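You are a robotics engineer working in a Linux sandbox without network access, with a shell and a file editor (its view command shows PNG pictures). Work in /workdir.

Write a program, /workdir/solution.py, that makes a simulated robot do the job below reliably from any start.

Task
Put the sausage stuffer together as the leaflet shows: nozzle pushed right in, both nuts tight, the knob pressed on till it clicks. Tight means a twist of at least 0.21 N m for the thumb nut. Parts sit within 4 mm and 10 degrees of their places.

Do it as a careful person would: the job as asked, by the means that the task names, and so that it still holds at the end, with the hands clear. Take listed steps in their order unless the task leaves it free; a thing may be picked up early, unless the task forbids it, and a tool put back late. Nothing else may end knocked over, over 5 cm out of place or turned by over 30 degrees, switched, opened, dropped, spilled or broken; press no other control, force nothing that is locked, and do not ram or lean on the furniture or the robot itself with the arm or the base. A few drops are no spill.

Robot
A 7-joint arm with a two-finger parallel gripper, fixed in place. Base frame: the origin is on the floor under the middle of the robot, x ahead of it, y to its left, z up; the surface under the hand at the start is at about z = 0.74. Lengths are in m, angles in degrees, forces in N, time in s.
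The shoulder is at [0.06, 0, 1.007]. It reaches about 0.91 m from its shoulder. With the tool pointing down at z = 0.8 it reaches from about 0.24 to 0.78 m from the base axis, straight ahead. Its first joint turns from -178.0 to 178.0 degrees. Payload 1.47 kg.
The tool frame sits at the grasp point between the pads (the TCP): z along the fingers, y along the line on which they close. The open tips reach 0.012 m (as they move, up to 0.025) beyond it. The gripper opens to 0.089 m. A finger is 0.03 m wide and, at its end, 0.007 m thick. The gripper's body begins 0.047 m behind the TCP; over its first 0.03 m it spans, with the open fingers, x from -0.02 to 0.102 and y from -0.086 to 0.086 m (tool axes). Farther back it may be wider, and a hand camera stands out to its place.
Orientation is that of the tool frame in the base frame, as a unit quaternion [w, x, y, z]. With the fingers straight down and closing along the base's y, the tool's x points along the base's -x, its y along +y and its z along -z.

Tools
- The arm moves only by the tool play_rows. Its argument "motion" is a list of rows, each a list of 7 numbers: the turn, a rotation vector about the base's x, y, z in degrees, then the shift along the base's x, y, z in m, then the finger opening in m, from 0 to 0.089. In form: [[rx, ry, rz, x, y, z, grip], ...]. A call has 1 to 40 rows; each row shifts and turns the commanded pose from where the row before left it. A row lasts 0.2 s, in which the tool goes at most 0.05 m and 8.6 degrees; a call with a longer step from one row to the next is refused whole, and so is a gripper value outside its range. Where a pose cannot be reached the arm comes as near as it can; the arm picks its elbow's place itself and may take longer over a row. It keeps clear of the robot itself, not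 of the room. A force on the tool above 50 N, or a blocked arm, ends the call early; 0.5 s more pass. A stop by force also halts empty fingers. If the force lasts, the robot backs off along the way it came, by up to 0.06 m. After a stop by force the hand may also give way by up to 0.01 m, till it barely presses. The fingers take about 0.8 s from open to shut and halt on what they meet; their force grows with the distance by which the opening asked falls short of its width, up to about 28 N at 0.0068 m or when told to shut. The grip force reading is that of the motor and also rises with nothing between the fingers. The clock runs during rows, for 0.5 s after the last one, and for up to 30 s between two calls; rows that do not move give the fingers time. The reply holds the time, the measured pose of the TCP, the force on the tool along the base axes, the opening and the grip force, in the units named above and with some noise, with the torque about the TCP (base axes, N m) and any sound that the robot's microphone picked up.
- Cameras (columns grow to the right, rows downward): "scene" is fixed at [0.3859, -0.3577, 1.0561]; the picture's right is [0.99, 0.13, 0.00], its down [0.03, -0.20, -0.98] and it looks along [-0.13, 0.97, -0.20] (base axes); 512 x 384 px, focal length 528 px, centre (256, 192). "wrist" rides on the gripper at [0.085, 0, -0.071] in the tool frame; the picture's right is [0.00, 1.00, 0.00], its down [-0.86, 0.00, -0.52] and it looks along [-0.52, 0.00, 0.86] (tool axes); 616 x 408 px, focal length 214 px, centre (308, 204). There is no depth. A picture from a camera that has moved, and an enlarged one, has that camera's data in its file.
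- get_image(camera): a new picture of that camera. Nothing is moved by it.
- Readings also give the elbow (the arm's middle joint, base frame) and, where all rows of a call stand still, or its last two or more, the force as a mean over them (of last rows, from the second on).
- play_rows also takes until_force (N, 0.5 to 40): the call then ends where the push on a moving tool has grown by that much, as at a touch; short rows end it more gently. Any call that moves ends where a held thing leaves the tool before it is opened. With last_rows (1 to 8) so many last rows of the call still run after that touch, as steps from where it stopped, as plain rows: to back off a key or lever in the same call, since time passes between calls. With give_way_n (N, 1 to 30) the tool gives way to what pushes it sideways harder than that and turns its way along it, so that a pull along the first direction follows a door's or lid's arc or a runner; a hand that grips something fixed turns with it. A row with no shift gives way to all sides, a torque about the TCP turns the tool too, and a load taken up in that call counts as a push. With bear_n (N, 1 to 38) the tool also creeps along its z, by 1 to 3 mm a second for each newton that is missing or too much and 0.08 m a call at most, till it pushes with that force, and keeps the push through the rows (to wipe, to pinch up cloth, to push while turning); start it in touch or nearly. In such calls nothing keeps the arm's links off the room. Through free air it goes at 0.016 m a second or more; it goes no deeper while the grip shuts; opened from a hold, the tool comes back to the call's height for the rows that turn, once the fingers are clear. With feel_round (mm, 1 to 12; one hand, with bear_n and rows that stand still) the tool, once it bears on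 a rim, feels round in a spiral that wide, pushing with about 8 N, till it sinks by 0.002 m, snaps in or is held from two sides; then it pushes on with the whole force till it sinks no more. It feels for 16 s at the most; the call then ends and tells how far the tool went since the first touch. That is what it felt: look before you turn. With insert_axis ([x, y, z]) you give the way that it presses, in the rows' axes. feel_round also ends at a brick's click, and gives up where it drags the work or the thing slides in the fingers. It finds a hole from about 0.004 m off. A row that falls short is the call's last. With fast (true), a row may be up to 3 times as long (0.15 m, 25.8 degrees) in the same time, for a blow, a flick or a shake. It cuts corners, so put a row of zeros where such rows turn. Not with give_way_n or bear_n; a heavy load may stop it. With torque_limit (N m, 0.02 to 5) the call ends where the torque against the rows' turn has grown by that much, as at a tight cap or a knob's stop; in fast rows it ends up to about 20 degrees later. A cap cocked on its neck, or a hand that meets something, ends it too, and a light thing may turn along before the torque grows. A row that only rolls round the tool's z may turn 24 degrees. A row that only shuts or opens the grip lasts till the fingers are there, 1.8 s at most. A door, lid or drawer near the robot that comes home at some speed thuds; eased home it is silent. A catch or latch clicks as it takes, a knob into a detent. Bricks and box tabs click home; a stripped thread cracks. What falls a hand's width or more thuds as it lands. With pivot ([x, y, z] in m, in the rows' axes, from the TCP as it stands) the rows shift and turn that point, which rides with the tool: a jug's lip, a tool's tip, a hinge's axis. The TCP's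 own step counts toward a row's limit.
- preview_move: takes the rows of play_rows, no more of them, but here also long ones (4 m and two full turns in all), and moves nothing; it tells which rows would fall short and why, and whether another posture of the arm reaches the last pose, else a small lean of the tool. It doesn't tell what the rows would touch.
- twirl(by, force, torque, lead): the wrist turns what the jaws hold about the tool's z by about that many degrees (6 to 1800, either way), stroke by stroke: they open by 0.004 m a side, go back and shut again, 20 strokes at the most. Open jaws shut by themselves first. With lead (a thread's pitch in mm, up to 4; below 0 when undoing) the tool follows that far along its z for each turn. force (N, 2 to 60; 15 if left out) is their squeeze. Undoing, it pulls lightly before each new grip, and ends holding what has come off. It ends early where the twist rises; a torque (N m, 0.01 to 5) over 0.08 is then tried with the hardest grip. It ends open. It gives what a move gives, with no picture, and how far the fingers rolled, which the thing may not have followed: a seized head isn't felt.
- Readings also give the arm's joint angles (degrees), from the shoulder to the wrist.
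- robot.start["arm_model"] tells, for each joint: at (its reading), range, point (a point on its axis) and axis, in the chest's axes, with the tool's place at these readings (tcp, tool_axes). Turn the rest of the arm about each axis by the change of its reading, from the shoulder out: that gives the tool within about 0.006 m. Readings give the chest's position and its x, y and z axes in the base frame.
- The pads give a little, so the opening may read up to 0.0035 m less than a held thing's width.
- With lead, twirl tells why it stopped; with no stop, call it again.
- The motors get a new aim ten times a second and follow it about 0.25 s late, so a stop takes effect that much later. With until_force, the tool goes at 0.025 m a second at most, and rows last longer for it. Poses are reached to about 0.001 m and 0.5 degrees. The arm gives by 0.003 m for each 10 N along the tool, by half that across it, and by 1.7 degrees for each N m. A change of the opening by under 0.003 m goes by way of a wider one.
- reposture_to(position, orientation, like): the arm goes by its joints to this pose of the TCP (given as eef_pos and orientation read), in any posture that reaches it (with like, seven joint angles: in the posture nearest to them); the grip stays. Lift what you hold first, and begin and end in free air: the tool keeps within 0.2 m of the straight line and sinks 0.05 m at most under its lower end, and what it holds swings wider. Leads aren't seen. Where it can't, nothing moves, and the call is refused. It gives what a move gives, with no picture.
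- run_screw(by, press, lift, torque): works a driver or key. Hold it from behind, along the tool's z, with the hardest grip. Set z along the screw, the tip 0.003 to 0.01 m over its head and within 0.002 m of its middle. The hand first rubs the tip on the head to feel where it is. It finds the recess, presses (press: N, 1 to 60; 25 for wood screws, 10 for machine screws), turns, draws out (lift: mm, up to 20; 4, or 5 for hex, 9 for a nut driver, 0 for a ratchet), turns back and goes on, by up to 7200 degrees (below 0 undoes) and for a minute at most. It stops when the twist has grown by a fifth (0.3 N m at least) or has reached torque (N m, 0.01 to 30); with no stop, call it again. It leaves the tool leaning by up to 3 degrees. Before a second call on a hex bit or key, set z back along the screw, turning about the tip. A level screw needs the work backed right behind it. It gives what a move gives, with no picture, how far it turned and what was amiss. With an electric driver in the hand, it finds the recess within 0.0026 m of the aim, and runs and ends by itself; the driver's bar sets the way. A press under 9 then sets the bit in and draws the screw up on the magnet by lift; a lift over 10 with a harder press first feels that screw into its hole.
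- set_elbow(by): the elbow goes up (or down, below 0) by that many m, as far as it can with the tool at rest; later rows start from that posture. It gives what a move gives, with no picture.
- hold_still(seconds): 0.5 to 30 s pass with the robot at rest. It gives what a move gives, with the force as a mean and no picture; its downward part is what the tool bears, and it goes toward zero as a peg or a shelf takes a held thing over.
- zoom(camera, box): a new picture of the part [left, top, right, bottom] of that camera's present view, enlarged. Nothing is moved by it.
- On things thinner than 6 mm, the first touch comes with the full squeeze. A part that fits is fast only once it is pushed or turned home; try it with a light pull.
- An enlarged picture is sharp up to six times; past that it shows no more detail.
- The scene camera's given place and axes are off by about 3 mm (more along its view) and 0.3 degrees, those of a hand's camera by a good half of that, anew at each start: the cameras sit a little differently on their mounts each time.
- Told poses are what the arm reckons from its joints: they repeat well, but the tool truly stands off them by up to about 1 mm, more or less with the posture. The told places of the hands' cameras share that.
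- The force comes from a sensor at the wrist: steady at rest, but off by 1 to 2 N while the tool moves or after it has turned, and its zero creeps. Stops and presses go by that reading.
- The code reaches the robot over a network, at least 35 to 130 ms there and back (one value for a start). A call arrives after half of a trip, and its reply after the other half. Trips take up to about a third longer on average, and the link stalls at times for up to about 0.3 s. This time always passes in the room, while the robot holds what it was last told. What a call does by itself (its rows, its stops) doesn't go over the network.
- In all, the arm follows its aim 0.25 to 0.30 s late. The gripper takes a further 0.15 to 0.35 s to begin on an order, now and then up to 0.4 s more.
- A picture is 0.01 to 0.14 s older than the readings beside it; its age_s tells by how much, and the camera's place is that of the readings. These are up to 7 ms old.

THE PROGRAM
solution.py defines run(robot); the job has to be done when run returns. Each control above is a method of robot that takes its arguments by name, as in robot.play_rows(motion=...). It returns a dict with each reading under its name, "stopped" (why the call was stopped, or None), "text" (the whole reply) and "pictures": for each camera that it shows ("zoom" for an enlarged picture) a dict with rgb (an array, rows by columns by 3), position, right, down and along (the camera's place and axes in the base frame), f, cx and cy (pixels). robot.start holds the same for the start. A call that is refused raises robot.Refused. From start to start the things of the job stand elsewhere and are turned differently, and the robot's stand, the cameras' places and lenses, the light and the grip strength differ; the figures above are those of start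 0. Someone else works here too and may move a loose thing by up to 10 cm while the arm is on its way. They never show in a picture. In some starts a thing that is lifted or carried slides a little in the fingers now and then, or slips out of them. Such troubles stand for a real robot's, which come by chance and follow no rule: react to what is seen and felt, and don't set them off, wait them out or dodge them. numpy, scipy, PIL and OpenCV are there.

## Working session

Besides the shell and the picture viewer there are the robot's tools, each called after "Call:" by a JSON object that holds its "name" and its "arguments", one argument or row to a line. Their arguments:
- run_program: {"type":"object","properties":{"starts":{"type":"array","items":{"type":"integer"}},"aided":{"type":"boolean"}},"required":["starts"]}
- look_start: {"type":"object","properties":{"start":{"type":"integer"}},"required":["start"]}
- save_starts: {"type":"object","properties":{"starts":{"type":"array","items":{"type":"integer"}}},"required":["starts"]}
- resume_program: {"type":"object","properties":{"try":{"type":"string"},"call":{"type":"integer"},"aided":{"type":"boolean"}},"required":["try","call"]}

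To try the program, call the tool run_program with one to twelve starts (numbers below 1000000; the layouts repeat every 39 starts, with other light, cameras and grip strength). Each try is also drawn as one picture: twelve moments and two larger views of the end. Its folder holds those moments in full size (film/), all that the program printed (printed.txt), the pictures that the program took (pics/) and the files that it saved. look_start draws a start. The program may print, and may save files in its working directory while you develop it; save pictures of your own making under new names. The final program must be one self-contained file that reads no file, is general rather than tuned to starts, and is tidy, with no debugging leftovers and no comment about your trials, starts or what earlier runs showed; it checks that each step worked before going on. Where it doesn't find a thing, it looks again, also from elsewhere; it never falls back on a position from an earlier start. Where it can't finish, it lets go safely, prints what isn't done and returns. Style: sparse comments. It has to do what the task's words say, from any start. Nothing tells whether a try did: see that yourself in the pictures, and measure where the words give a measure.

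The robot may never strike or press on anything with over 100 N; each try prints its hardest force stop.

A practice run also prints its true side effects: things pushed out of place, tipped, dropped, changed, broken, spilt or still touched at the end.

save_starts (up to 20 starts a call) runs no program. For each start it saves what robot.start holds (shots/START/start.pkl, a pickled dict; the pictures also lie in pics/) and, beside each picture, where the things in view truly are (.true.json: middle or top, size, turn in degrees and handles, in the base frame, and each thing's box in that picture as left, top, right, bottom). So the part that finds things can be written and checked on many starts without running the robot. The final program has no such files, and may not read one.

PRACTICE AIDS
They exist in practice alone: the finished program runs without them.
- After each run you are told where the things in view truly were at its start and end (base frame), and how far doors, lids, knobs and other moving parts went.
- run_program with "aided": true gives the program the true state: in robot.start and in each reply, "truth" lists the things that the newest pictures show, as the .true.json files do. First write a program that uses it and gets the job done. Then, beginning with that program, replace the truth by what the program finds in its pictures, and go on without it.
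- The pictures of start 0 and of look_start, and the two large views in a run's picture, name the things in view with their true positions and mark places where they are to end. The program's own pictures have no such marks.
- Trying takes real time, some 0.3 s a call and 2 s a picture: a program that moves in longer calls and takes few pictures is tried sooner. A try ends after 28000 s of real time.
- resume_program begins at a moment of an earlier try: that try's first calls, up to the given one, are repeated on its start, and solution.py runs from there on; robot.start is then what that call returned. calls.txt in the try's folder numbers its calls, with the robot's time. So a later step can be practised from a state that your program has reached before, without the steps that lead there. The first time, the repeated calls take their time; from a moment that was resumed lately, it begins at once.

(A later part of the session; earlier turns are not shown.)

```bash
cd /workdir && cat src/f_job.py
```

```text
# ---------------------------------------------------------------- the job

TIGHTENING = 0.3
THREAD_PITCH = 1.25
TWIRL_SIDE = 120


class Job:
    def __init__(self, robot):
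        self.arm, self.bench = Arm(robot), Bench()
        self.planner = Planner(self.bench)
        self.load = None        # the part in the fingers
        self.hold = None        # its pose in the tool frame
        self.span = None        # its width between the pads
        self.imprint = None     # how it looked when it was gripped
        self.frame_lost = True

    # ------------------------------------------------------------ moving

    def route(self, start, goal):
        if self.load:
            return self.planner.route(start, goal, self.span, self.load, self.hold, thorough=True)
        return self.planner.route(start, goal, self.arm.opening, lowest=CRUISE)

    def home(self, pose):
        return self.planner.home(pose, apply(self.hold, self.load.shape.points)[:, 2].max() if self.load else 0)

    def go(self, goal):
        """Takes the hand toward goal, straight or else high over everything; True if it arrived."""
        arm = self.arm
        legs = [self.route(arm.aim, goal)]
        if None in legs:
            stops = arm.aim, self.home(arm.aim), self.home(goal), goal
            legs = [self.route(*ends) for ends in zip(stops, stops[1:])]
        if None in legs:
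            raise Upset('there is no free way')
        arm.follow(sum(legs, []), 0.025 if self.load else 0.045, rest=1)
        return np.linalg.norm(difference(arm.pose, goal)[1]) < 6 * MM

    def travel(self, goal):
        """Goes to goal. If the elbow has wandered to the side, it is first brought back up in free air."""
        arm = self.arm
        if (self.load or abs(arm.reading['joint angles'][2]) < 75) and self.go(goal):
            return
        home = self.home(arm.aim)
        self.go(home)
        arm.repose(home)
        if not self.go(goal):
            raise Upset('the hand did not arrive')

    def withdraw(self):
        """Sets down what the fingers still hold, opens them a little and goes straight up."""
        arm = self.arm
        if self.load:
            self.load.pose = self.load = None
            with suppress(Upset):
                arm.feel(Z * (TABLE_TOP - arm.aim[2, 3]))
        if arm.opening == 0:
            with suppress(Upset):
                arm.grip(arm.width + 0.012)
        with suppress(Upset):
            rises = np.arange(0, CLEAR - arm.aim[2, 3], 0.005)
            arm.nudge(Z * max((rise for rise in rises if posture(raised(arm.aim, rise))[1] < 1), default=0), 0.02)

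    # ------------------------------------------------------------ looking

    def views_round(self, points, margin, sides):
        """Pictures of the points from above, with the camera on each of these sides."""
        arm, views = self.arm, []
        for side in sorted(sides, reverse=bool(station(arm.aim)[3] > 0)):
            self.travel(self.planner.lookout(np.reshape(points, (-1, 3)).mean(0), CRUISE, side))
            if arm.opening < WIDE_OPEN:
                arm.grip(WIDE_OPEN)
            views.append(arm.look(points, margin))
        return views

    def overlook(self, x, height, turned):
        """Takes the camera over the board, x from its middle."""
        board = self.bench.board.pose
        spot = apply(board, np.array([x, -0.04, 0]))
        side = wrap(bearing(board[:3, 1]) - bearing(spot - SHOULDER))
        self.travel(self.planner.lookout(spot, height, np.clip(side + turned, -130, 130), 15))

    def find_board(self):
        arm = self.arm
        arm.repose(self.planner.lookout(arm.pose[:3, 3], 1.08, 0))
        views = [arm.wrist_view, arm.scene_view]
        for direction in (0, 60, -60):
            if self.bench.find_board(views):
                return
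            arm.repose(self.planner.lookout(SHOULDER + heading(direction) * 0.45, 1.12, 0, 15))
            views.append(arm.look())
        if not self.bench.find_board(views):
            raise Failure('the board is not to be seen')

    def find_frame(self):
        """Finds the frame and, while it is bare, calibrates the hand's camera on it."""
        bench, frame = self.bench, self.bench.frame
        for part in (frame, *bench.built()):
            part.pose = None
        for x in (0, -0.15, 0.15):
            self.overlook(x, 1.05, 0)
            views = [self.arm.look()]
            bench.find_board(views)
            score, pose = next(bench.search(frame, views), (0, None))
            if score > FOUND:
                break
        else:
            raise Failure('the frame is not to be seen')
        frame.pose = pose
        views = self.views_round(frame.points, 0, (-110, 0, 110))
        bench.sharpen(frame, views, True)
        frame.pose = max((frame.pose, frame.pose @ turn(Z * 180)),
                         key=lambda pose: likeness(COLLAR_BACK, pose, views, [], 1.5 * MM)[0][0])
        fit(frame, views, [], ON_BENCH, COARSE, calibrate=not bench.built())
        for part in bench.built():
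            part.pose = part.seat.pose
        self.frame_lost = bench.score(frame, views)[0] < FOUND
        report(frame, f'found {bench.score(frame, views)[0]:.2f} mount {np.round(views[0].mount[:3, 3] * 1000, 1)}')
        if self.frame_lost:
            raise Upset('the frame is not where it was')

    def locate(self, wary):
        """Searches the bench, from more and more sides, for whatever is lost."""
        arm, bench = self.arm, self.bench
        if bench.board.pose is None:
            self.find_board()
        if self.frame_lost:
            self.find_frame()
        for height, turned, stops in ((1.05, 0, (0.25, 0, -0.25)), (1.0, 70, (-0.3, -0.1, 0.1, 0.3)),
                                      (1.0, -70, (0.3, 0.1, -0.1, -0.3))):
            if all(part.pose is not None for part in bench.parts):
                return
            views = []
            for x in stops:
                self.overlook(x, height, turned)
                corners = [(x + dx, dy, dz) for dx in (-0.22, 0.22) for dy in (-0.19, 0.16) for dz in (0, 0.08)]
                views.append(arm.look(apply(bench.board.pose, np.array(corners))))
            fit(bench.board, views, bench.others(), (0, 0, 1, 0.01, 0.01, 0), COARSE)
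            for part in bench.parts:
                if part.pose is None:
                    self.identify(part, views, wary or part is bench.barrel)
            if bench.cradle.pose is None and bench.nozzle.pose is not None:
                nozzle = bench.nozzle.pose
                bench.cradle.pose = shift(nozzle[:3, 3]) @ turn(Z * (facing(nozzle) + 90)) @ turn(X * 90)
        lost = [part.name for part in bench.parts if part.pose is None]
        if lost:
            raise Failure('not to be seen: ' + ', '.join(lost))

    def identify(self, part, views, wary):
        studied = []
        for score, pose in self.bench.search(part, views):
            part.pose, part.views = pose, []
            report(part, f'candidate {score:.2f}')
            if score > 0.6 and abs(part.tilt - part.tilts[0]) < 5 and self.bench.on_board(part) and not wary:
                return
            if all(np.linalg.norm(part.centre - centre) > 0.015 for centre in studied):
                studied.append(part.centre)
                if self.study(part) or len(studied) == 5:
                    return
            part.pose = None

    def study(self, part):
        """Works out from two sides how the part lies; False if it is not there."""
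        bench, centre = self.bench, apply(part.pose, part.bulk.bounds[0])
        part.views = self.views_round(centre, part.radius + 0.02, (-80, 80))
        score, part.pose = bench.match(part, part.views, centre, 10 * part.grain, (*part.tilts, *part.leanings))
        if part.pose is not None and part.level:
            flat, flat_score = part.pose, bench.score(part, part.views)[0]
            fit(part, part.views, bench.others(part), ANY_WAY, COARSE)
            gain = bench.score(part, part.views)[0] - flat_score
            log('   free fit', round(gain, 2), round(part.tilt, 1))
            score, part.pose = (score + gain, part.pose) if gain > 0.08 and not part.level else (score, flat)
        report(part, f'studied {score:.2f}')
        if score < part.enough:
            part.pose = None
        return part.pose is not None

    def refit(self, part):
        """Corrects a loose part's pose by a close picture."""
        bench, before = self.bench, part.pose
        view = self.arm.look(part.points, 4 * MM)
        fit(part, [view] if part.level else [*part.views, view], bench.others(part),
            ON_BENCH if part.level else ANY_WAY, COARSE)
        moved = np.linalg.norm(part.centre - apply(before, part.middle))
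        report(part, f'refit {bench.score(part, [view])[0]:.2f} moved {moved * 1000:.1f}')
        if bench.score(part, [view])[0] < np.interp(moved / MM, (2, 6, 8), (HINT, FOUND, 1)) and not self.study(part):
            raise Upset(f'the {part.name} is not where it was')

    def check_surroundings(self, part):
        """Makes sure that the things round the part still stand where they were seen."""
        bench, view = self.bench, self.arm.look()
        for other in (bench.frame, *bench.loose(part)):
            score, share = bench.score(other, [view], grain=4 * MM)
            if np.linalg.norm(other.centre - part.centre) < 0.25 and share > 0.6 and score < HINT:
                log('   missing', other.name, round(score, 2), round(share, 2))
                self.frame_lost = other is bench.frame
                if self.frame_lost or not self.study(other):
                    raise Upset(f'the {other.name} is not where it was')

    def refit_assembly(self, views):
        """Corrects the pose of all that is built so far."""
        bench, frame = self.bench, self.bench.frame
        if bench.score(frame, views)[1] < 0.1:
            return
        fit(frame, views, bench.others(), (0, 0, 2, 3 * MM, 3 * MM, 0),
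            riders=[part for part in bench.built() if part is not bench.nozzle])
        score, share = bench.score(frame, views)
        report(frame, f'assembly {score:.2f} {share:.2f}')
        if share > 0.4 and score < HINT:
            self.frame_lost = True
            raise Upset('the frame is not where it was')

    def look_at_load(self):
        self.load.pose = self.arm.pose @ self.hold
        return self.arm.look(self.load.points, 0.012)

    def check_hold(self):
        """Follows the part if it has slid in the fingers."""
        arm, load = self.arm, self.load
        if arm.width < self.span - 6 * MM:
            raise Slip(f'the {load.name} is out of the fingers')
        view = self.look_at_load()
        load.pose = self.imprint.track(load.pose, view)
        log('   hold', load.name, round(self.imprint.support(load.pose, view), 2), *[np.round(v * k, 1) for v, k in zip(difference(self.hold, inverse(arm.pose) @ load.pose), (1, 1000))])
        report(load, 'held')
        self.hold = inverse(arm.pose) @ load.pose

    # ------------------------------------------------------------ handling

    def choose(self, part, seats):
        """A plan to bring the part to a seat, after moving aside what stands in the way."""
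        planner, tool = self.planner, self.arm.aim
        chosen = planner.plan(part, seats, tool)
        blockers = sorted(self.bench.loose(part), key=lambda other: -np.linalg.norm(other.centre - part.centre))
        if not chosen and planner.feasible(part, seats, tool, blockers):
            for other in list(blockers):
                if planner.feasible(part, seats, tool, [blocker for blocker in blockers if blocker is not other]):
                    blockers.remove(other)
            for other in blockers:
                self.park(other, [part])
            chosen = planner.plan(part, seats, tool)
        if not chosen:
            self.dislodge(part)
            raise Upset(f'the {part.name} could not be taken where it lay')
        return chosen

    def dislodge(self, part):
        """Lifts or drags the part into the open, if it can. Afterwards it has to be found anew."""
        arm, seats = self.arm, self.planner.parking(part)
        if self.planner.plan(part, seats, arm.aim):
            self.carry(part, seats)
        elif drag := self.planner.drag(part):
            start, by = drag
            arm.grip(0)
            self.travel(self.planner.hover(part, start, 0))
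            if arm.feel(difference(arm.aim, start)[1] - Z * 5 * MM, 4, 0.002):
                arm.follow([arm.aim] * 3 + [shift(by) @ arm.aim], 0.004, bear_n=TOUCH, until_force=2.5 * TOUCH)
            arm.nudge(Z * 0.04)
        part.pose = None

    def take(self, part, seats):
        """Grips the part in a way that suits one of the seats, and returns that seat."""
        arm, planner = self.arm, self.planner
        plan = self.choose(part, seats)
        for approach in range(4):
            arm.opening = min(arm.opening, plan.opening)
            self.travel(planner.hover(part, plan.pick, plan.opening))
            if arm.opening < plan.opening:
                arm.grip(plan.opening)
            self.refit(part)
            if approach == 0:
                self.check_surroundings(part)
            plan = self.choose(part, seats)
            hover = planner.hover(part, plan.pick, plan.opening)
            spin, slide = difference(arm.aim, hover)
            if np.linalg.norm(slide) < 0.01 and np.linalg.norm(spin) < 8:
                break
        else:
            raise Upset(f'the {part.name} does not keep still')
        arm.opening = plan.opening
        arm.follow([hover], 0.015, rest=2)
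        part.missed_grips.append(plan.pick)
        if arm.feel(difference(hover, plan.pick)[1]) and arm.pose[2, 3] > plan.pick[2, 3] + 2 * MM:
            part.pose = None
            raise Upset(f'the fingers met something on the way to the {part.name}')
        arm.grip(0)
        if abs(arm.width - plan.width) > (7 if plan.seat.makeshift else 4) * MM:
            part.pose = None
            raise Upset(f'the fingers missed the {part.name}')
        self.load, self.hold, self.span = part, inverse(arm.pose) @ part.pose, plan.width
        if not plan.seat.makeshift:
            self.hold = self.centred(part, self.hold)
        part.views = []
        self.imprint = Imprint(part, self.look_at_load())
        report(part, f'gripped, {len(self.imprint.rows)} edges')
        return plan.seat

    @staticmethod
    def centred(part, hold):
        """The part's pose in the tool frame once the pads have squared it up."""
        middle = Z * np.clip(apply(inverse(hold), Z * 0.01)[2], part.held.min(), part.held.max())
        for axis in (2, 0)[:1 + part.oblong]:
            squared = swing(hold[:3, axis], hold[:3, axis] * [1, 0, 1])
            hold = shift(apply(hold, middle)) @ squared @ shift(-apply(hold, middle)) @ hold
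        return shift(-Y * apply(hold, middle)[1]) @ hold

    def entry(self, seat, gap):
        """The tool pose with the load that far before the seat's mouth."""
        return shift(seat.way * (seat.depth + gap)) @ seat.pose @ inverse(self.hold)

    def offset(self, seat):
        return difference(seat.pose, self.arm.pose @ self.hold)[1]

    def shortfall(self, seat):
        return self.offset(seat) @ seat.way

    def over(self, seat):
        return np.linalg.norm(np.cross(self.offset(seat), seat.way)) < 8 * MM

    def lift(self, seat):
        """Takes the load up a little or, if it is at the seat, squares it up and draws it back."""
        arm, load = self.arm, self.load
        if not self.over(seat):
            return arm.nudge(Z * 0.03, 0.008)
        pose = arm.pose @ self.hold
        squared = swing(pose[:3, 2], seat.pose[:3, 2])[:3, :3] @ pose[:3, :3]
        cocked = np.radians(angle_between(pose[:3, 2], seat.pose[:3, 2]))
        if seat.depth and 0.03 < cocked < 0.4:
            pose[:3, :3], pose[:3, 3] = squared, pose[:3, 3] + seat.way * cocked * np.hypot(*load.shape.points.T[:2]).max()
            arm.follow([pose @ inverse(self.hold)], 0.001, until_force=2 * TOUCH)
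        if arm.feel(seat.way * max(seat.depth + 0.015 - self.shortfall(seat), 0.005), 2 * TOUCH):
            raise Jam(f'the {load.name} is stuck')

    def slide_in(self, seat):
        """Pushes the load toward its seat, feeling round for the way in wherever it catches."""
        arm, caught = self.arm, np.inf
        while True:
            arm.feel(-seat.way * (self.shortfall(seat) + 6 * MM), stride=0.002 if seat.way[2] > 0.9 else 0.001)
            log('   short', self.load.name, round(self.shortfall(seat) * 1000, 1))
            if not seat.depth or not 2.5 * MM < self.shortfall(seat) < caught - 2 * MM:
                return
            caught = self.shortfall(seat)
            arm.play(np.zeros((2, 6)), bear_n=10, feel_round=3, insert_axis=(-seat.way).tolist())

    def insert(self, seat):
        """Brings the load to the seat and puts it in."""
        arm, bench = self.arm, self.bench
        self.travel(self.entry(seat, 0.015))
        for _ in range(3):
            self.check_hold()
            if seat.depth:
                views = [arm.look(apply(seat.pose, Z * seat.depth), max(self.load.radius, 0.05))]
                self.refit_assembly(views)
                if seat.base is not bench.frame:
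                    fit(seat.base, views, bench.others(), (0, 0, 0, 0.5 * MM, 0.5 * MM, 0), FINE[1:])
                report(seat.base, 'as base')
            arm.place_exactly(self.entry(seat, 0.004 if seat.depth else 0.01))
            self.slide_in(seat)
            if self.shortfall(seat) > 2.5 * MM:
                self.check_hold()
            if self.shortfall(seat) < (3 * MM if seat.depth else 8 * MM):
                return
            self.lift(seat)
        raise Upset(f'the {self.load.name} does not go in')

    def release(self):
        arm, part, others = self.arm, self.load, self.bench.others(self.load)
        part.pose, self.load = arm.pose @ self.hold, None
        arm.grip(self.planner.room([arm.pose], self.span, others)[1] or self.span + 0.01)
        top = max(thing.points[:, 2].max() for thing in (part, *others)
                  if np.linalg.norm((thing.centre - part.centre)[:2]) < 0.01)
        arm.nudge(Z * (top + 0.015 - arm.hand.points[:, 2].min()))

    def carry(self, part, seats):
        """Moves the part to one of the seats and returns that seat. If it cannot, it puts the part back."""
        seat, board = self.take(part, seats), self.bench.board
        origin = Seat(board, inverse(board.pose) @ part.pose)
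        try:
            self.lift(seat)
            self.check_hold()
            self.insert(seat)
        except Slip:
            part.pose, part.missed_grips, self.load = None, [], None
            if not seat.depth or not self.over(seat):
                raise
            self.withdraw()
            part.pose = seat.pose
            return seat
        except Jam as jam:
            print(f'letting go: {jam}')
        except Upset:
            self.lift(seat)
            self.insert(origin)
            self.release()
            self.settle(part, origin)
            raise
        self.release()
        part.missed_grips = []
        return seat

    def bring(self, part, seats):
        """Carries the part to a seat, by way of another spot if no one grip will do."""
        if not self.planner.feasible(part, seats, self.arm.aim, self.bench.loose(part)):
            self.settle(part, self.carry(part, self.planner.stages(part, seats, self.arm.aim)))
        return self.carry(part, seats)

    def settle(self, part, seat):
        """Sees how a part that was set down on the board has come to rest."""
        part.pose = seat.pose
        if part.level and part is not self.bench.barrel:
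            self.refit(part)
        elif not self.study(part):
            raise Upset(f'the {part.name} is not where it was put')

    def park(self, part, avoid=()):
        self.settle(part, self.carry(part, self.planner.parking(part, part.resting_tilt, avoid)))

    def make_room(self, part, seat):
        """Moves away the parts that could not be taken any more with this one in its seat."""
        bench = self.bench
        built = [*bench.others(*bench.loose()), Thing(part.name, part.shape, seat.pose)]
        for other in bench.loose(part):
            if np.linalg.norm(other.centre - bench.frame.centre) < 0.22 and not self.planner.within_grasp(other, built):
                self.park(other)

    # ------------------------------------------------------------ the steps

    def verify(self, part, seat):
        """Checks from two sides that the part sits in its seat, and counts it as built in."""
        bench = self.bench
        views = part.views = self.views_round(part.points, 0.02, (-110, 110))
        self.refit_assembly(views)
        others, shifts = bench.others(part), np.outer(np.arange(-4 * MM, seat.depth + 4 * MM, MM), seat.way)
        scores, _ = likeness(part.shape, seat.pose, views, others, 1.5 * MM, shifts, 300)
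        guesses = [Thing(part.name, part.shape, pose) for pose in (part.pose, shift(shifts[scores.argmax()]) @ seat.pose)]
        for guess in guesses:
            fit(guess, views, others, ANY_WAY, COARSE)
        part.pose = max((guess.pose for guess in guesses), key=lambda pose: bench.score(part, views, pose)[0])
        spin, slide = difference(seat.pose, part.pose)
        log('   verify', part.name, np.round(spin, 1), np.round(slide * 1000, 1), round(bench.score(part, views)[0], 2))
        report(part, 'verified')
        if bench.score(part, views)[0] < 0.8 * FOUND:
            part.pose = part.seat = None
            raise Upset(f'the {part.name} is not to be seen in its place')
        if slide @ seat.way > 2.5 * MM or angle_between(part.pose[:3, 2], seat.way) > 8 \
                or part is bench.barrel and abs(spin[2]) > 2.5:
            raise Upset(f'the {part.name} does not sit right')
        if seat.way[2] > 0.9:
            part.pose = seat.pose
            fit(part, views, others, (0, 0, 4, 2 * MM, 2 * MM, 0))
            report(part, 'seated')
        part.seat = seat

    def install(self, part, seat):
        self.make_room(part, seat)
        for tilt, beyond in ((90, 120), (0, 10)):
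            if part.tilts[0] == 0 and part.tilt > beyond:
                self.settle(part, self.bring(part, self.planner.parking(part, tilt)))
        self.verify(part, self.bring(part, [seat]))

    def screw_on(self, nut, x):
        arm, frame = self.arm, self.bench.frame
        if not nut.seat:
            self.install(nut, Seat(frame, shift([x, 0, 146 * MM]), 7 * MM))
        spot = apply(frame.pose, np.array([x, 0, 170 * MM]))
        arm.opening = nut.width + 0.014
        self.travel(tool_pose(spot + Z * 0.035, bearing(spot - SHOULDER) + TWIRL_SIDE))
        if arm.feel(-Z * 0.035):
            raise Upset(f'the fingers met something on the way to the {nut.name}')
        for _ in range(6):
            arm.call('twirl', by=1800, force=15, torque=TIGHTENING, lead=THREAD_PITCH)
            tight = 'rose to the torque' in arm.reading['text']
            arm.unwind(np.r_[arm.pose[:2, 3], spot[2]], TWIRL_SIDE)
            if tight:
                break
        arm.nudge(Z * 0.04)
        self.verify(nut, Seat(frame, shift([x, 0, 138 * MM]), 15 * MM))
        if not tight:
            raise Upset(f'the {nut.name} does not come tight')

    def press_on(self, knob):
        arm = self.arm
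        if not knob.seat:
            arm.clicked = False
            self.install(knob, Seat(self.bench.piston, shift(Z * 157 * MM), 10 * MM))
        for force in (15, 25, 35):
            if not arm.clicked:
                top = apply(knob.pose, Z * 34 * MM)
                self.travel(tool_pose(top + Z * 0.045, bearing(top - SHOULDER)))
                arm.grip(0)
                arm.feel(-Z * 0.04, force, 0.001)
                arm.nudge(Z * 0.03)
        if not arm.clicked:
            raise Failure('the knob does not click')

    def steps(self):
        bench = self.bench
        frame, barrel, piston = bench.frame, bench.barrel, bench.piston
        return [
            ('barrel in the frame', self.install, barrel, Seat(frame, shift(Z * 14 * MM), 14 * MM, (0,))),
            ('nozzle pushed in', self.install, bench.nozzle, Seat(barrel, OUTLET @ shift(Z * 33.5 * MM), 18 * MM, (0,))),
            ('piston in the barrel', self.install, piston, Seat(barrel, shift(Z * 4 * MM), 106 * MM)),
            ('crossbar on the posts', self.install, bench.crossbar, Seat(frame, shift(Z * 125 * MM), 60 * MM, (0, 180))),
            ('first nut tight', self.screw_on, bench.nuts[0], POST_X),
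            ('second nut tight', self.screw_on, bench.nuts[1], -POST_X),
            ('stop ring on the rod', self.install, bench.ring, Seat(piston, shift(Z * 120 * MM), 47 * MM)),
            ('knob clicked on', self.press_on, bench.knob),
        ]

    def attempt(self, step, *arguments):
        for tries in range(8):
            try:
                self.locate(wary=tries > 0)
                return step(*arguments)
            except Upset as upset:
                print(f'trying again: {upset}')
                self.bench.mishap = self.arm.pose[:3, 3]
                self.withdraw()
        raise Failure('a step went wrong too often')


def run(robot):
    job = Job(robot)
    steps = job.steps()
    try:
        while steps:
            log('STEP', steps[0][0])
            job.attempt(*steps[0][1:])
            steps.pop(0)
        print('The stuffer is put together.')
    except (Failure, robot.Refused) as reason:
        print(f'Stopped: {reason}. Not done: ' + ', '.join(step[0] for step in steps))
    job.withdraw()
```

```bash
cd /workdir && cat src/e_plan.py src/z_dev.py e7.py build.sh
```

```text
# ---------------------------------------------------------------- planning

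CRUISE, CLEAR = 0.975, 1.06
LEANS = (0, 10, -10, 20, -20, 30, -30, 45, -45, 60, -60)
ANY_TURN = tuple(range(0, 360, 15))


class Seat(NamedTuple):
    """Where a part goes: its pose on a base, how deep it slides in along its z, and equally good turns about a pivot.

    makeshift: the part only has to be got there somehow, the way up that it is.
    """
    base: Thing
    offset: np.ndarray
    depth: float = 0
    turns: tuple = ANY_TURN
    pivot: np.ndarray = np.zeros(3)
    makeshift: bool = False

    @property
    def pose(self):
        return self.base.pose @ self.offset

    @property
    def way(self):
        return self.pose[:3, 2] if self.depth else Z

    def turned(self, spin):
        return self._replace(offset=turn(Z * spin, apply(self.offset, self.pivot)) @ self.offset, turns=(0,))


class Grip(NamedTuple):
    """A way to take a part, with the tool's lean where it is set down and how far it will drop there."""
    pick: np.ndarray
    width: float
    lean: float
    drop: float
    cost: float


class Plan(NamedTuple):
    pick: np.ndarray
    width: float
    opening: float
    seat: Seat


def facing(pose):
    """The bearing of a standing part's x axis or of a lying part's z axis."""
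    return np.where(abs(pose[..., 2, 2]) > 0.95, bearing(pose[..., :3, 0]), bearing(pose[..., :3, 2]))


class Planner:
    """Chooses grips and routes that keep the hand and its load clear of everything on the bench."""

    def __init__(self, bench):
        self.bench = bench

    def path(self, stops, bodies, obstacles, margin, floor):
        """Tool poses by way of these stations, no higher than need be. bodies: what moves, in the tool frame."""
        stations = []
        for first, last in zip(stops, stops[1:]):
            sweep, length = last - first, np.linalg.norm((at_station(last) - at_station(first))[:2, 3])
            stations += [*np.linspace(first, last, int(max(length / 0.02, abs(sweep[1] + sweep[3]) / 8, abs(sweep[4]) / 6)) + 2)]
        stations = np.array(stations)
        needs = [self.bench.rise([Thing(body.name, body.shape, pose @ body.pose) for body in bodies], obstacles, margin, margin)
                 for pose in at_station(stations)]
        heights = np.maximum(stations[:, 2] + needs, max(min(stops[0][2], stops[-1][2]), floor))
        apart = abs(np.arange(len(heights))[:, None] - np.arange(len(heights)))
        heights = (heights - 0.025 * np.maximum(apart - 1, 0)).max(1)
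        stations[:, 2] = np.minimum(np.maximum.accumulate(heights), np.maximum.accumulate(heights[::-1])[::-1])
        return at_station(stations)

    def detours(self, start, goal):
        """Lists of stations by which to go along the board instead of straight."""
        board, ends = self.bench.board.pose, np.array([station(start), station(goal)])
        for lane in np.arange(-0.12, 0.13, 0.03):
            corners = apply(board, apply(inverse(board), np.array([start, goal])[:, :3, 3]) * X + Y * lane)
            first, last = (np.c_[np.tile(corner[:2], (2, 1)), ends[:, 2:]] for corner in station(tool_pose(corners, [0, 0])))
            yield from ([corner] for corner in (*first, *last))
            yield from ([first[i], last[j]] for i, j in ((0, 0), (0, 1), (1, 1)))

    def hazard(self, poses, load):
        """How long the load is carried how high; that counts most near the table's front edge."""
        rows = np.maximum(np.linalg.norm(np.diff(poses[:, :3, 3], axis=0), axis=1) / 0.025,
                          turn_between(poses[1:], poses[:-1]) / 8)
        points = np.array([apply(inverse(self.bench.board.pose) @ pose, load.points) for pose in poses])
        harm = (points[..., 2].min(1) + 0.005) * np.interp(points[..., 1].mean(1), (-0.15, 0.05, 0.11, 0.15), (5, 1, 1, 2))
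        return rows @ (harm[1:] + harm[:-1])

    def route(self, start, goal, opening, load=None, hold=None, lowest=0, thorough=False):
        """Tool poses from start to goal; None if the arm cannot do it. thorough: seek the lowest way for the load."""
        first, last = station(start), station(goal)
        if np.linalg.norm(difference(start, goal)[1][:2]) < 0.012 and turn_between(start, goal) < 8:
            return [goal]
        bodies = [hand_at(np.eye(4), opening)] + ([Thing('load', load.shape, hold)] if load else [])
        ways = [[], *(self.detours(start, goal) if thorough else [])]
        most_strain = max(1, posture(start)[1] + 0.05)
        for margin, floor in ((0.028, lowest), (0.02, 0), (0.013, 0), (0.007, 0))[bool(load):]:
            paths = (self.path([first, *way, last], bodies, self.bench.others(load), margin, floor) for way in ways)
            paths = [np.array([start, *poses, goal]) for poses in paths if posture(poses)[1].max() < most_strain]
            if paths:
                return [*min(paths, key=lambda poses: thorough and self.hazard(poses, bodies[-1]))[1:]]
        return None

    def home(self, pose, hang=0):
        """An easy upright pose high over the given one, with room under it for a load that hangs that far."""
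        return self.lookout(pose[:3, 3], CLEAR + hang, np.clip(station(pose)[3], -100, 100))

    def hover(self, part, pick, opening):
        """The pose over the pick with the finger tips just above the part."""
        return raised(pick, part.points[:, 2].max() + 0.02 - hand_at(pick, opening).points[:, 2].min())

    def grips(self, part, tilt):
        """The proper grips on the part that let it be set down at the tilt."""
        axis, upright = part.pose[:3, 2], abs(part.pose[2, 2]) > 0.95
        azimuths = bearing(part.pose[:3, 0 if part.oblong else 2]) + np.array([0, 180])
        if part.oblong and abs(part.pose[2, 1]) > 0.3:
            return
        if not part.oblong and abs(axis[2]) > 0.99:
            azimuths = ANY_TURN
        alongs = (0,) if upright or part is self.bench.nozzle else np.array([0, 5, -5, 10, -10]) * MM
        corners = hand_shape(round(part.width / MM)).edges[:, 0]
        reach = finger_reach(part.width)
        for held, azimuth in product(part.held[:1] if upright else part.held, azimuths):
            line = apply(part.pose, np.outer(np.linspace(*held, 12), Z))
            slope = np.degrees(np.arctan2(axis @ heading(azimuth), axis[2]))
            for swung, lean in product({round(wrap(slope - tilt), 3), round(wrap(slope + tilt), 3)}, LEANS):
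                righting = abs(swung) > 15
                if abs(lean + swung) > 64 or abs(lean) > 45 and not righting:
                    continue
                new_up = Z @ turn(heading(azimuth - 90) * swung)[:3, :3]
                for along, drop in product(alongs, (0, 5 * MM)[:1 + righting]):
                    pose = tool_pose(line.mean(0) + axis * along, azimuth, lean) @ shift(Z * (0.02 - reach))
                    if righting:
                        low = (part.points @ new_up).min() - (apply(pose, corners) @ new_up).min()
                        pose = shift(new_up * max(low + 2 * MM - drop, 0)) @ pose
                    points = apply(pose, corners)
                    pose = raised(pose, max((self.bench.ground(points, 2 * MM, 2 * MM) + 2.5 * MM - points[:, 2]).max(), 0))
                    x, _, z = apply(inverse(pose), line).T
                    covered = ((abs(x) < 0.014) & (z < reach - 1.5 * MM)).mean() * np.ptp(held)
                    off_balance = abs(held.mean() - part.held[-1].mean())
                    if covered > 4.5 * MM:
                        yield Grip(pose, part.width, lean + swung, drop,
                                   2 * ramp(covered, 10 * MM, 4 * MM) + 20 * (abs(along) + off_balance) + 100 * drop)

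    def pinches(self, part):
        """Grips on any two opposite spots of the part that the fingers can get at."""
        points, found = thin(part.points, 900), []
        frames = tool_pose(points.mean(0), facing(part.pose) + np.array(ANY_TURN)[:, None], LEANS[:9]).reshape(-1, 4, 4)
        for frame in frames[posture(frames)[1] < 1]:
            (x, y, z), lean = apply(inverse(frame), points).T, station(frame)[4]
            for middle, tip in product(np.arange(x.min(), x.max(), 0.004), np.arange(z.min() + 0.004, z.max(), 0.003)[:14]):
                cover = np.minimum(0.015 - abs(x - middle), tip - z)
                low, high = y[cover > -MM].min(initial=1), y[cover > -MM].max(initial=-1)
                left, right = (np.nonzero((cover > 3 * MM) & (abs(y - side) < 0.7 * MM))[0] for side in (low, high))
                if 0.01 < high - low < 0.07 and len(left) and len(right):
                    skew = np.hypot(x[left, None] - x[right], z[left, None] - z[right]).min() / (high - low)
                    pose = frame @ shift([middle, (low + high) / 2, tip - finger_reach(high - low)])
                    cost = (8 * skew + 30 * np.hypot(x[left].mean(), (low + high) / 2)
                            + 3 * ramp(min(cover[left].max(), cover[right].max()), 9 * MM, 3 * MM))
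                    found += [Grip(pose, high - low, lean, 0, cost)] * int(skew < 0.4)
        obstacles = self.bench.others(part)
        return islice((grip for grip in sorted(found, key=lambda grip: grip.cost + 0.03 * abs(grip.lean))
                       if self.bench.rise([hand_at(grip.pick, grip.width + 0.01)], [], 2 * MM, 1.5 * MM) <= 0
                       and self.room([grip.pick], grip.width, obstacles, part)[1]), 200)

    def room(self, tools, width, obstacles, load=None):
        """The cost of how near the open hand comes to the obstacles, and the opening to use."""
        for cost, spare, margin in ((0, 20, 12), (0.5, 16, 7), (1.5, 10, 3)):
            opening = min(width + spare * MM, WIDE_OPEN)
            if all(self.bench.rise([hand_at(tool, opening)], obstacles, margin * MM, 0.5 * MM) <= 0 for tool in tools) \
                    and (load is None or self.bench.rise([hand_at(tools[0], opening)], [load], MM, 0.5 * MM) <= 0):
                return cost, opening
        return np.inf, None

    def plan(self, part, seats, tool):
        """The best way to bring the part to one of the seats, or None. tool: where the hand is now."""
        grips = seats and list(self.pinches(part) if seats[0].makeshift else
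                               self.grips(part, angle_between(seats[0].pose[:3, 2], Z)))
        if not grips:
            return None
        picks, widths, leans, drops, costs = (np.array(column) for column in zip(*grips))
        holds = inverse(picks) @ part.pose
        hovers = np.array([self.hover(part, grip.pick, grip.width) for grip in grips])
        strain = np.maximum(posture(picks)[1], posture(hovers)[1])
        costs = costs + np.where(strain < 1, 2 * strain ** 2, np.inf) + 0.03 * (abs(station(picks)[:, 4]) + abs(leans))
        costs += 0.001 * (abs(station(picks)[:, 3] - station(tool)[3]) + 1.5 * abs(station(picks)[:, 3]))
        costs -= 0.7 * (turn_between(hovers, tool) < 6) * (np.linalg.norm((hovers - tool)[:, :3, 3], axis=1) < 0.01)
        costs += sum(3 * (turn_between(picks, missed) < 35) for missed in part.missed_grips)
        if part is self.bench.barrel:
            costs += 2 * ramp(angle_between(picks[:, :3, 0] * [1, 1, 0], -part.pose[:3, 1]), 90, 150)

        spots = [seat.turned(spin) for seat in seats for spin in seat.turns]
        targets = np.array([spot.pose for spot in spots])
        azimuths = facing(targets) - facing(tool_pose(np.zeros(3), 0, leans) @ holds)[:, None]
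        places = tool_pose(np.zeros(3), azimuths, leans[:, None])
        places[..., :3, 3] = targets[:, :3, 3] - (places @ holds[:, None])[..., :3, 3]
        places[..., 2, 3] += drops[:, None]
        entries = places.copy()
        entries[..., :3, 3] += seats[0].way * (seats[0].depth + 0.015)
        strain = np.maximum(posture(places)[1], posture(entries)[1])
        costs = costs[:, None] + np.where(strain < 1, 2 * strain ** 2, np.inf)
        costs += 0.001 * (abs(station(places)[..., 3] - station(picks)[:, 3:4]) + abs(station(places)[..., 3]))
        costs += np.linalg.norm(targets[:, :3, 3] - part.centre, axis=1)

        obstacles = self.bench.others(part)
        loose = self.bench.loose(part) if seats[0].depth else obstacles
        at_pick, best, best_cost, tests, routes = {}, None, np.inf, 0, 0
        for i, j in zip(*np.unravel_index(np.argsort(costs, axis=None), costs.shape)):
            if costs[i, j] >= best_cost or tests > 500 or routes > 25:
                break
            if i not in at_pick:
                at_pick[i] = self.room([picks[i]], widths[i], obstacles, part)
                if at_pick[i][1] and not self.route(self.home(hovers[i]), hovers[i], at_pick[i][1]):
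                    at_pick[i] = np.inf, None
            cost, opening = costs[i, j] + at_pick[i][0], at_pick[i][1]
            if cost >= best_cost:
                continue
            tests += 1
            cost += self.room([places[i, j], entries[i, j]], widths[i], obstacles)[0]
            loads = [Thing('load', part.shape, pose @ holds[i]) for pose in (places[i, j], entries[i, j])]
            if cost >= best_cost or self.bench.rise(loads, loose, 8 * MM, -2 * MM) > 0:
                continue
            routes += 1
            if self.route(picks[i], entries[i, j], widths[i], part, holds[i]):
                seat = spots[j]._replace(offset=inverse(spots[j].base.pose) @ raised(loads[0].pose, -drops[i]))
                best, best_cost = Plan(picks[i], widths[i], opening, seat), cost
        return best

    def feasible(self, part, seats, tool, cleared):
        """Whether there would be a plan with the cleared parts out of the way."""
        poses = [other.pose for other in cleared]
        for other in cleared:
            other.pose = None
        plan = self.plan(part, seats, tool)
        for other, pose in zip(cleared, poses):
            other.pose = pose
        return plan is not None

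    def corridor(self):
        """Points along the way by which the nozzle comes in."""
        return apply(self.bench.frame.pose, np.outer(np.linspace(0.05, 0.165, 12), -Y))

    def parking(self, part, tilt=None, avoid=()):
        """Free seats on the board for the part at the given tilt, or else just as it lies."""
        board, middle = self.bench.board, part.bulk.bounds[0]
        rotation = part.pose if tilt is None else turn(X * tilt) @ turn(Z * 90 * (tilt > 0))
        rotation = shift(-apply(rotation, middle)) @ rotation
        outline = apply(rotation, part.shape.points)
        extent = np.hypot(outline[:, 0], outline[:, 1]).max()
        taken = np.concatenate([self.corridor(), *(thing.points[::3] for thing in (*self.bench.others(part), *avoid))])
        choices = []
        for x in np.arange(-0.39, 0.4, 0.03):
            for y in np.arange(-0.09, 0.1, 0.03):
                spot = apply(board.pose, np.array([x, y, 0]))
                gap = np.linalg.norm((taken - spot)[:, :2], axis=1).min() - min(extent, 0.06)
                radius = np.linalg.norm((spot - SHOULDER)[:2])
                if gap > 0.02 and abs(y) + extent < 0.15 and abs(x) + extent < 0.43:
                    cost = np.linalg.norm(spot - part.centre) + 8 * max(0.07 - gap, 0) + 3 * max(abs(radius - 0.45) - 0.09, 0)
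                    choices.append((cost, x, y))
        return [Seat(board, shift([x, y, -outline[:, 2].min()]) @ rotation, pivot=middle, makeshift=tilt is None)
                for _, x, y in sorted(choices)[:12:2]]

    def stages(self, part, seats, tool):
        """Seats on the board from which the part, left the way up that it is, can be brought to the seats."""
        now, found = part.pose, []
        for seat, spin in product(self.parking(part, part.resting_tilt)[:3], range(0, 360, 30)):
            part.pose = seat.turned(spin).pose
            if len(found) < 8 and self.feasible(part, seats, tool, self.bench.loose(part)):
                found.append(seat.turned(spin))
        part.pose = now
        return found

    def within_grasp(self, part, obstacles):
        return any(posture(pose)[1] < 1 and self.room([pose], part.width, obstacles)[0] < 1
                   for pose, *_ in self.grips(part, part.resting_tilt))

    def slides(self, part):
        """Shifts by which the part can slide, those that end most in the open first."""
        bench, points, choices = self.bench, thin(part.points, 300), []
        obstacles = bench.others(part)
        cloud = np.concatenate([thing.points for thing in obstacles])
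        for way in heading(np.array(ANY_TURN) + facing(part.pose)):
            rolling = (not part.level) * np.linalg.norm(np.cross(way, part.pose[:3, 2]))
            for by in np.outer(np.arange(0.01, 0.16, 0.01), way):
                if min(thing.gaps(points + by).min() for thing in (bench.board, *obstacles)) < -3 * MM:
                    break
                room = min(np.linalg.norm((cloud - part.centre - by)[:, :2], axis=1).min(), 0.08)
                edge = max(abs(apply(inverse(bench.board.pose), part.centre + by)[1]) - 0.09, 0)
                if by @ way > 0.025:
                    choices.append((by @ way * (1 + 2 * rolling) - 3 * room + 4 * edge, *by))
        return np.array(sorted(choices)).reshape(-1, 4)[::2, 1:]

    def drag(self, part):
        """A pose for the shut fingers on top of the part and a shift that draws it into the open; or None."""
        if np.ptp(part.points[:, 2]) > 0.07:
            return None
        obstacles, corners = self.bench.others(part), hand_shape(0).edges[:, 0]
        length = part.pose[:3, :3] @ (np.ptp(part.shape.points, axis=0) * (X if part.oblong else Z))

        def free(pose):
            return posture(pose)[1] < 1 and self.bench.rise([hand_at(pose, 0)], obstacles, 3 * MM, 2 * MM) <= 0

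        starts = []
        for lean, along, azimuth in product(LEANS[:9], (0, 0.3, -0.3), ANY_TURN[::2]):
            pose = tool_pose(np.zeros(3), azimuth + facing(part.pose), lean)
            points = apply(pose, corners)
            pose = shift(part.centre + along * length - points[points[:, 2] < points[:, 2].min() + MM].mean(0)) @ pose
            pose = raised(pose, self.bench.rise([hand_at(pose, 0)], [part], 0, 0))
            starts += [pose] * int(free(pose))
        for by, start in product(self.slides(part), starts):
            hover = self.hover(part, start, 0)
            if all(free(shift(by * share) @ start) for share in np.linspace(1, 0.1, 8)) and self.route(self.home(hover), hover, 0):
                return start, by
        return None

    def lookout(self, point, height, side, lean=0):
        """A pose over the point, or as near to that as the arm comes with ease."""
        radius, direction = station(tool_pose(point, 0))[:2]
        height = max([height] + [thing.points[:, 2].max() + 0.045 for thing in self.bench.others()])
        detours = sorted(np.arange(-0.4, 0.3, 0.02), key=abs)
        poses = at_station(np.array([(radius + detour, direction, height, side, lean) for detour in detours]))
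        return poses[np.argmax(posture(poses)[1] < 0.6)]


# ======== development hooks (not part of the final program)
import pickle as _pk, time as _tm, sys as _sys
from PIL import Image as _Im
_LOG = open('log.txt', 'w', buffering=1)
def log(*a): print(*a, file=_LOG)
_N = [0]; _T0 = _tm.time(); _TRUTH = {}
def _note_truth(r):
    for t in r.get('truth') or []: pass
    if r.get('truth'): _TRUTH['now'] = r['truth']
class _Robot:
    def __init__(s, r):
        s.r = r; s.Refused = r.Refused; s.start = r.start; s.last = r.start; s.n = 0
        _note_truth(r.start)
    def __getattr__(s, name):
        def f(**k):
            r = getattr(s.r, name)(**k); s.n += 1; _note_truth(r)
            fr = _sys._getframe(1); names = []
            while fr and len(names) < 12:
                names.append(fr.f_code.co_name); fr = fr.f_back
            who = '<'.join([n for n in names if n not in ('call', 'play', '<genexpr>', 'follow', '<listcomp>', 'run', '_run', '<module>', '_run_code', '_run_module_as_main')][:3])
            if name in ('get_image', 'zoom'):
                p = list(r['pictures'].values())[-1] if name == 'get_image' else r['pictures']['zoom']
                _pk.dump(dict(pic=p, pos=s.last['eef_pos'], quat=s.last['orientation'], grip=s.last['grip_width'], truth=r.get('truth'), camera=k['camera'], who=who, mount=_JOB[0].arm.wrist_view.mount.copy()), open(f'v{s.n:03d}.pkl', 'wb'))
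                log(f'  #{s.n} pic {k["camera"]} f={p["f"]:.0f} {who}')
            elif 'eef_pos' in r:
                s.last = r
                extra = [l for l in r['text'].split('\n') if l.split(':')[0] not in ('time_s', 'eef_pos', 'orientation', 'contact_force', 'moment', 'grip_width', 'grip_force', 'joint angles', 'elbow', 'chest position', 'chest axes', "joints allow a turn about the tool's z of", 'mean force', 'stops so far') and l != r['stopped'] and l]
                log(f'  #{s.n} {who} t={r["time_s"]:.0f}/{_tm.time()-_T0:.0f} p={r["eef_pos"]} F={r["contact_force"]} g={r["grip_width"]} q={[round(x) for x in r["joint angles"]]}', (r['stopped'] or '')[:70], *extra)
            return r
        return f
_JOB = []
_init = Job.__init__
def _init2(self, robot): _JOB.append(self); _init(self, robot)
Job.__init__ = _init2
_run = run
def run(robot):
    _run(_Robot(robot))
def report(part, tag):
    if part.pose is None: return log(f'   @ {part.name} {tag} none')
    tr = [t for t in _TRUTH.get('now', []) if t['name'].split()[-1] == part.name.split()[-1]]
    msg = f'   @ {part.name} {tag} c={np.round(part.centre * 1000, 1)} tilt={part.tilt:.1f} yaw={bearing(part.pose[:3, 0]):.1f}'
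    if tr:
        t = min(tr, key=lambda t: np.linalg.norm(t['centre'] - part.centre))
        msg += f" ERR={np.round((part.centre - t['centre']) * 1000, 1)} true tilt={t['tilt']} yaw={t['yaw']}"
    log(msg)


# ======== drop test: lets each listed part go once on its way, skips the twirls
import os as _os, random as _rnd
_START = int(re.findall(r'start(\d+)', _os.getcwd())[-1]) if re.findall(r'start(\d+)', _os.getcwd()) else 0
_RNG = _rnd.Random(_START)
_DROPS = set(_RNG.sample(['barrel', 'nozzle', 'piston', 'crossbar', 'first nut', 'second nut', 'stop ring', 'knob'], 4))
_insert = Job.insert
def _insert2(self, seat):
    load, arm = self.load, self.arm
    if seat.depth and load.name in _DROPS:
        _DROPS.discard(load.name)
        poses = self.route(arm.aim, self.entry(seat, 0.015))
        if poses:
            k = max(1, int(len(poses) * _RNG.uniform(0.1, 0.9)))
            arm.follow(poses[:k], 0.025)
            print('DROP', load.name, np.round(arm.pose[:3, 3], 3))
            log('DROP', load.name)
            arm.opening = min(load.width + 0.02, WIDE_OPEN)
            arm.follow(poses[k:k + 2], 0.025, rest=3)
            raise Slip('test drop')
    return _insert(self, seat)
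Job.insert = _insert2
def _screw(self, nut, x):
    if not nut.seat:
        self.install(nut, Seat(self.bench.frame, shift([x, 0, 146 * MM]), 7 * MM))
Job.screw_on = _screw
#!/bin/sh
# sh build.sh [dev] [extra.py]; without dev, the log(...) and report(...) lines are dropped
cd /workdir
if [ "$1" = dev ]; then cat src/[a-y]_*.py > solution.py; [ -n "$2" ] && cat "$2" >> solution.py; cat src/z_dev.py >> solution.py
else cat src/[a-y]_*.py | grep -v '^ *\(log\|report\)(' > solution.py; fi
python3 -m py_compile solution.py && wc -l solution.py
```

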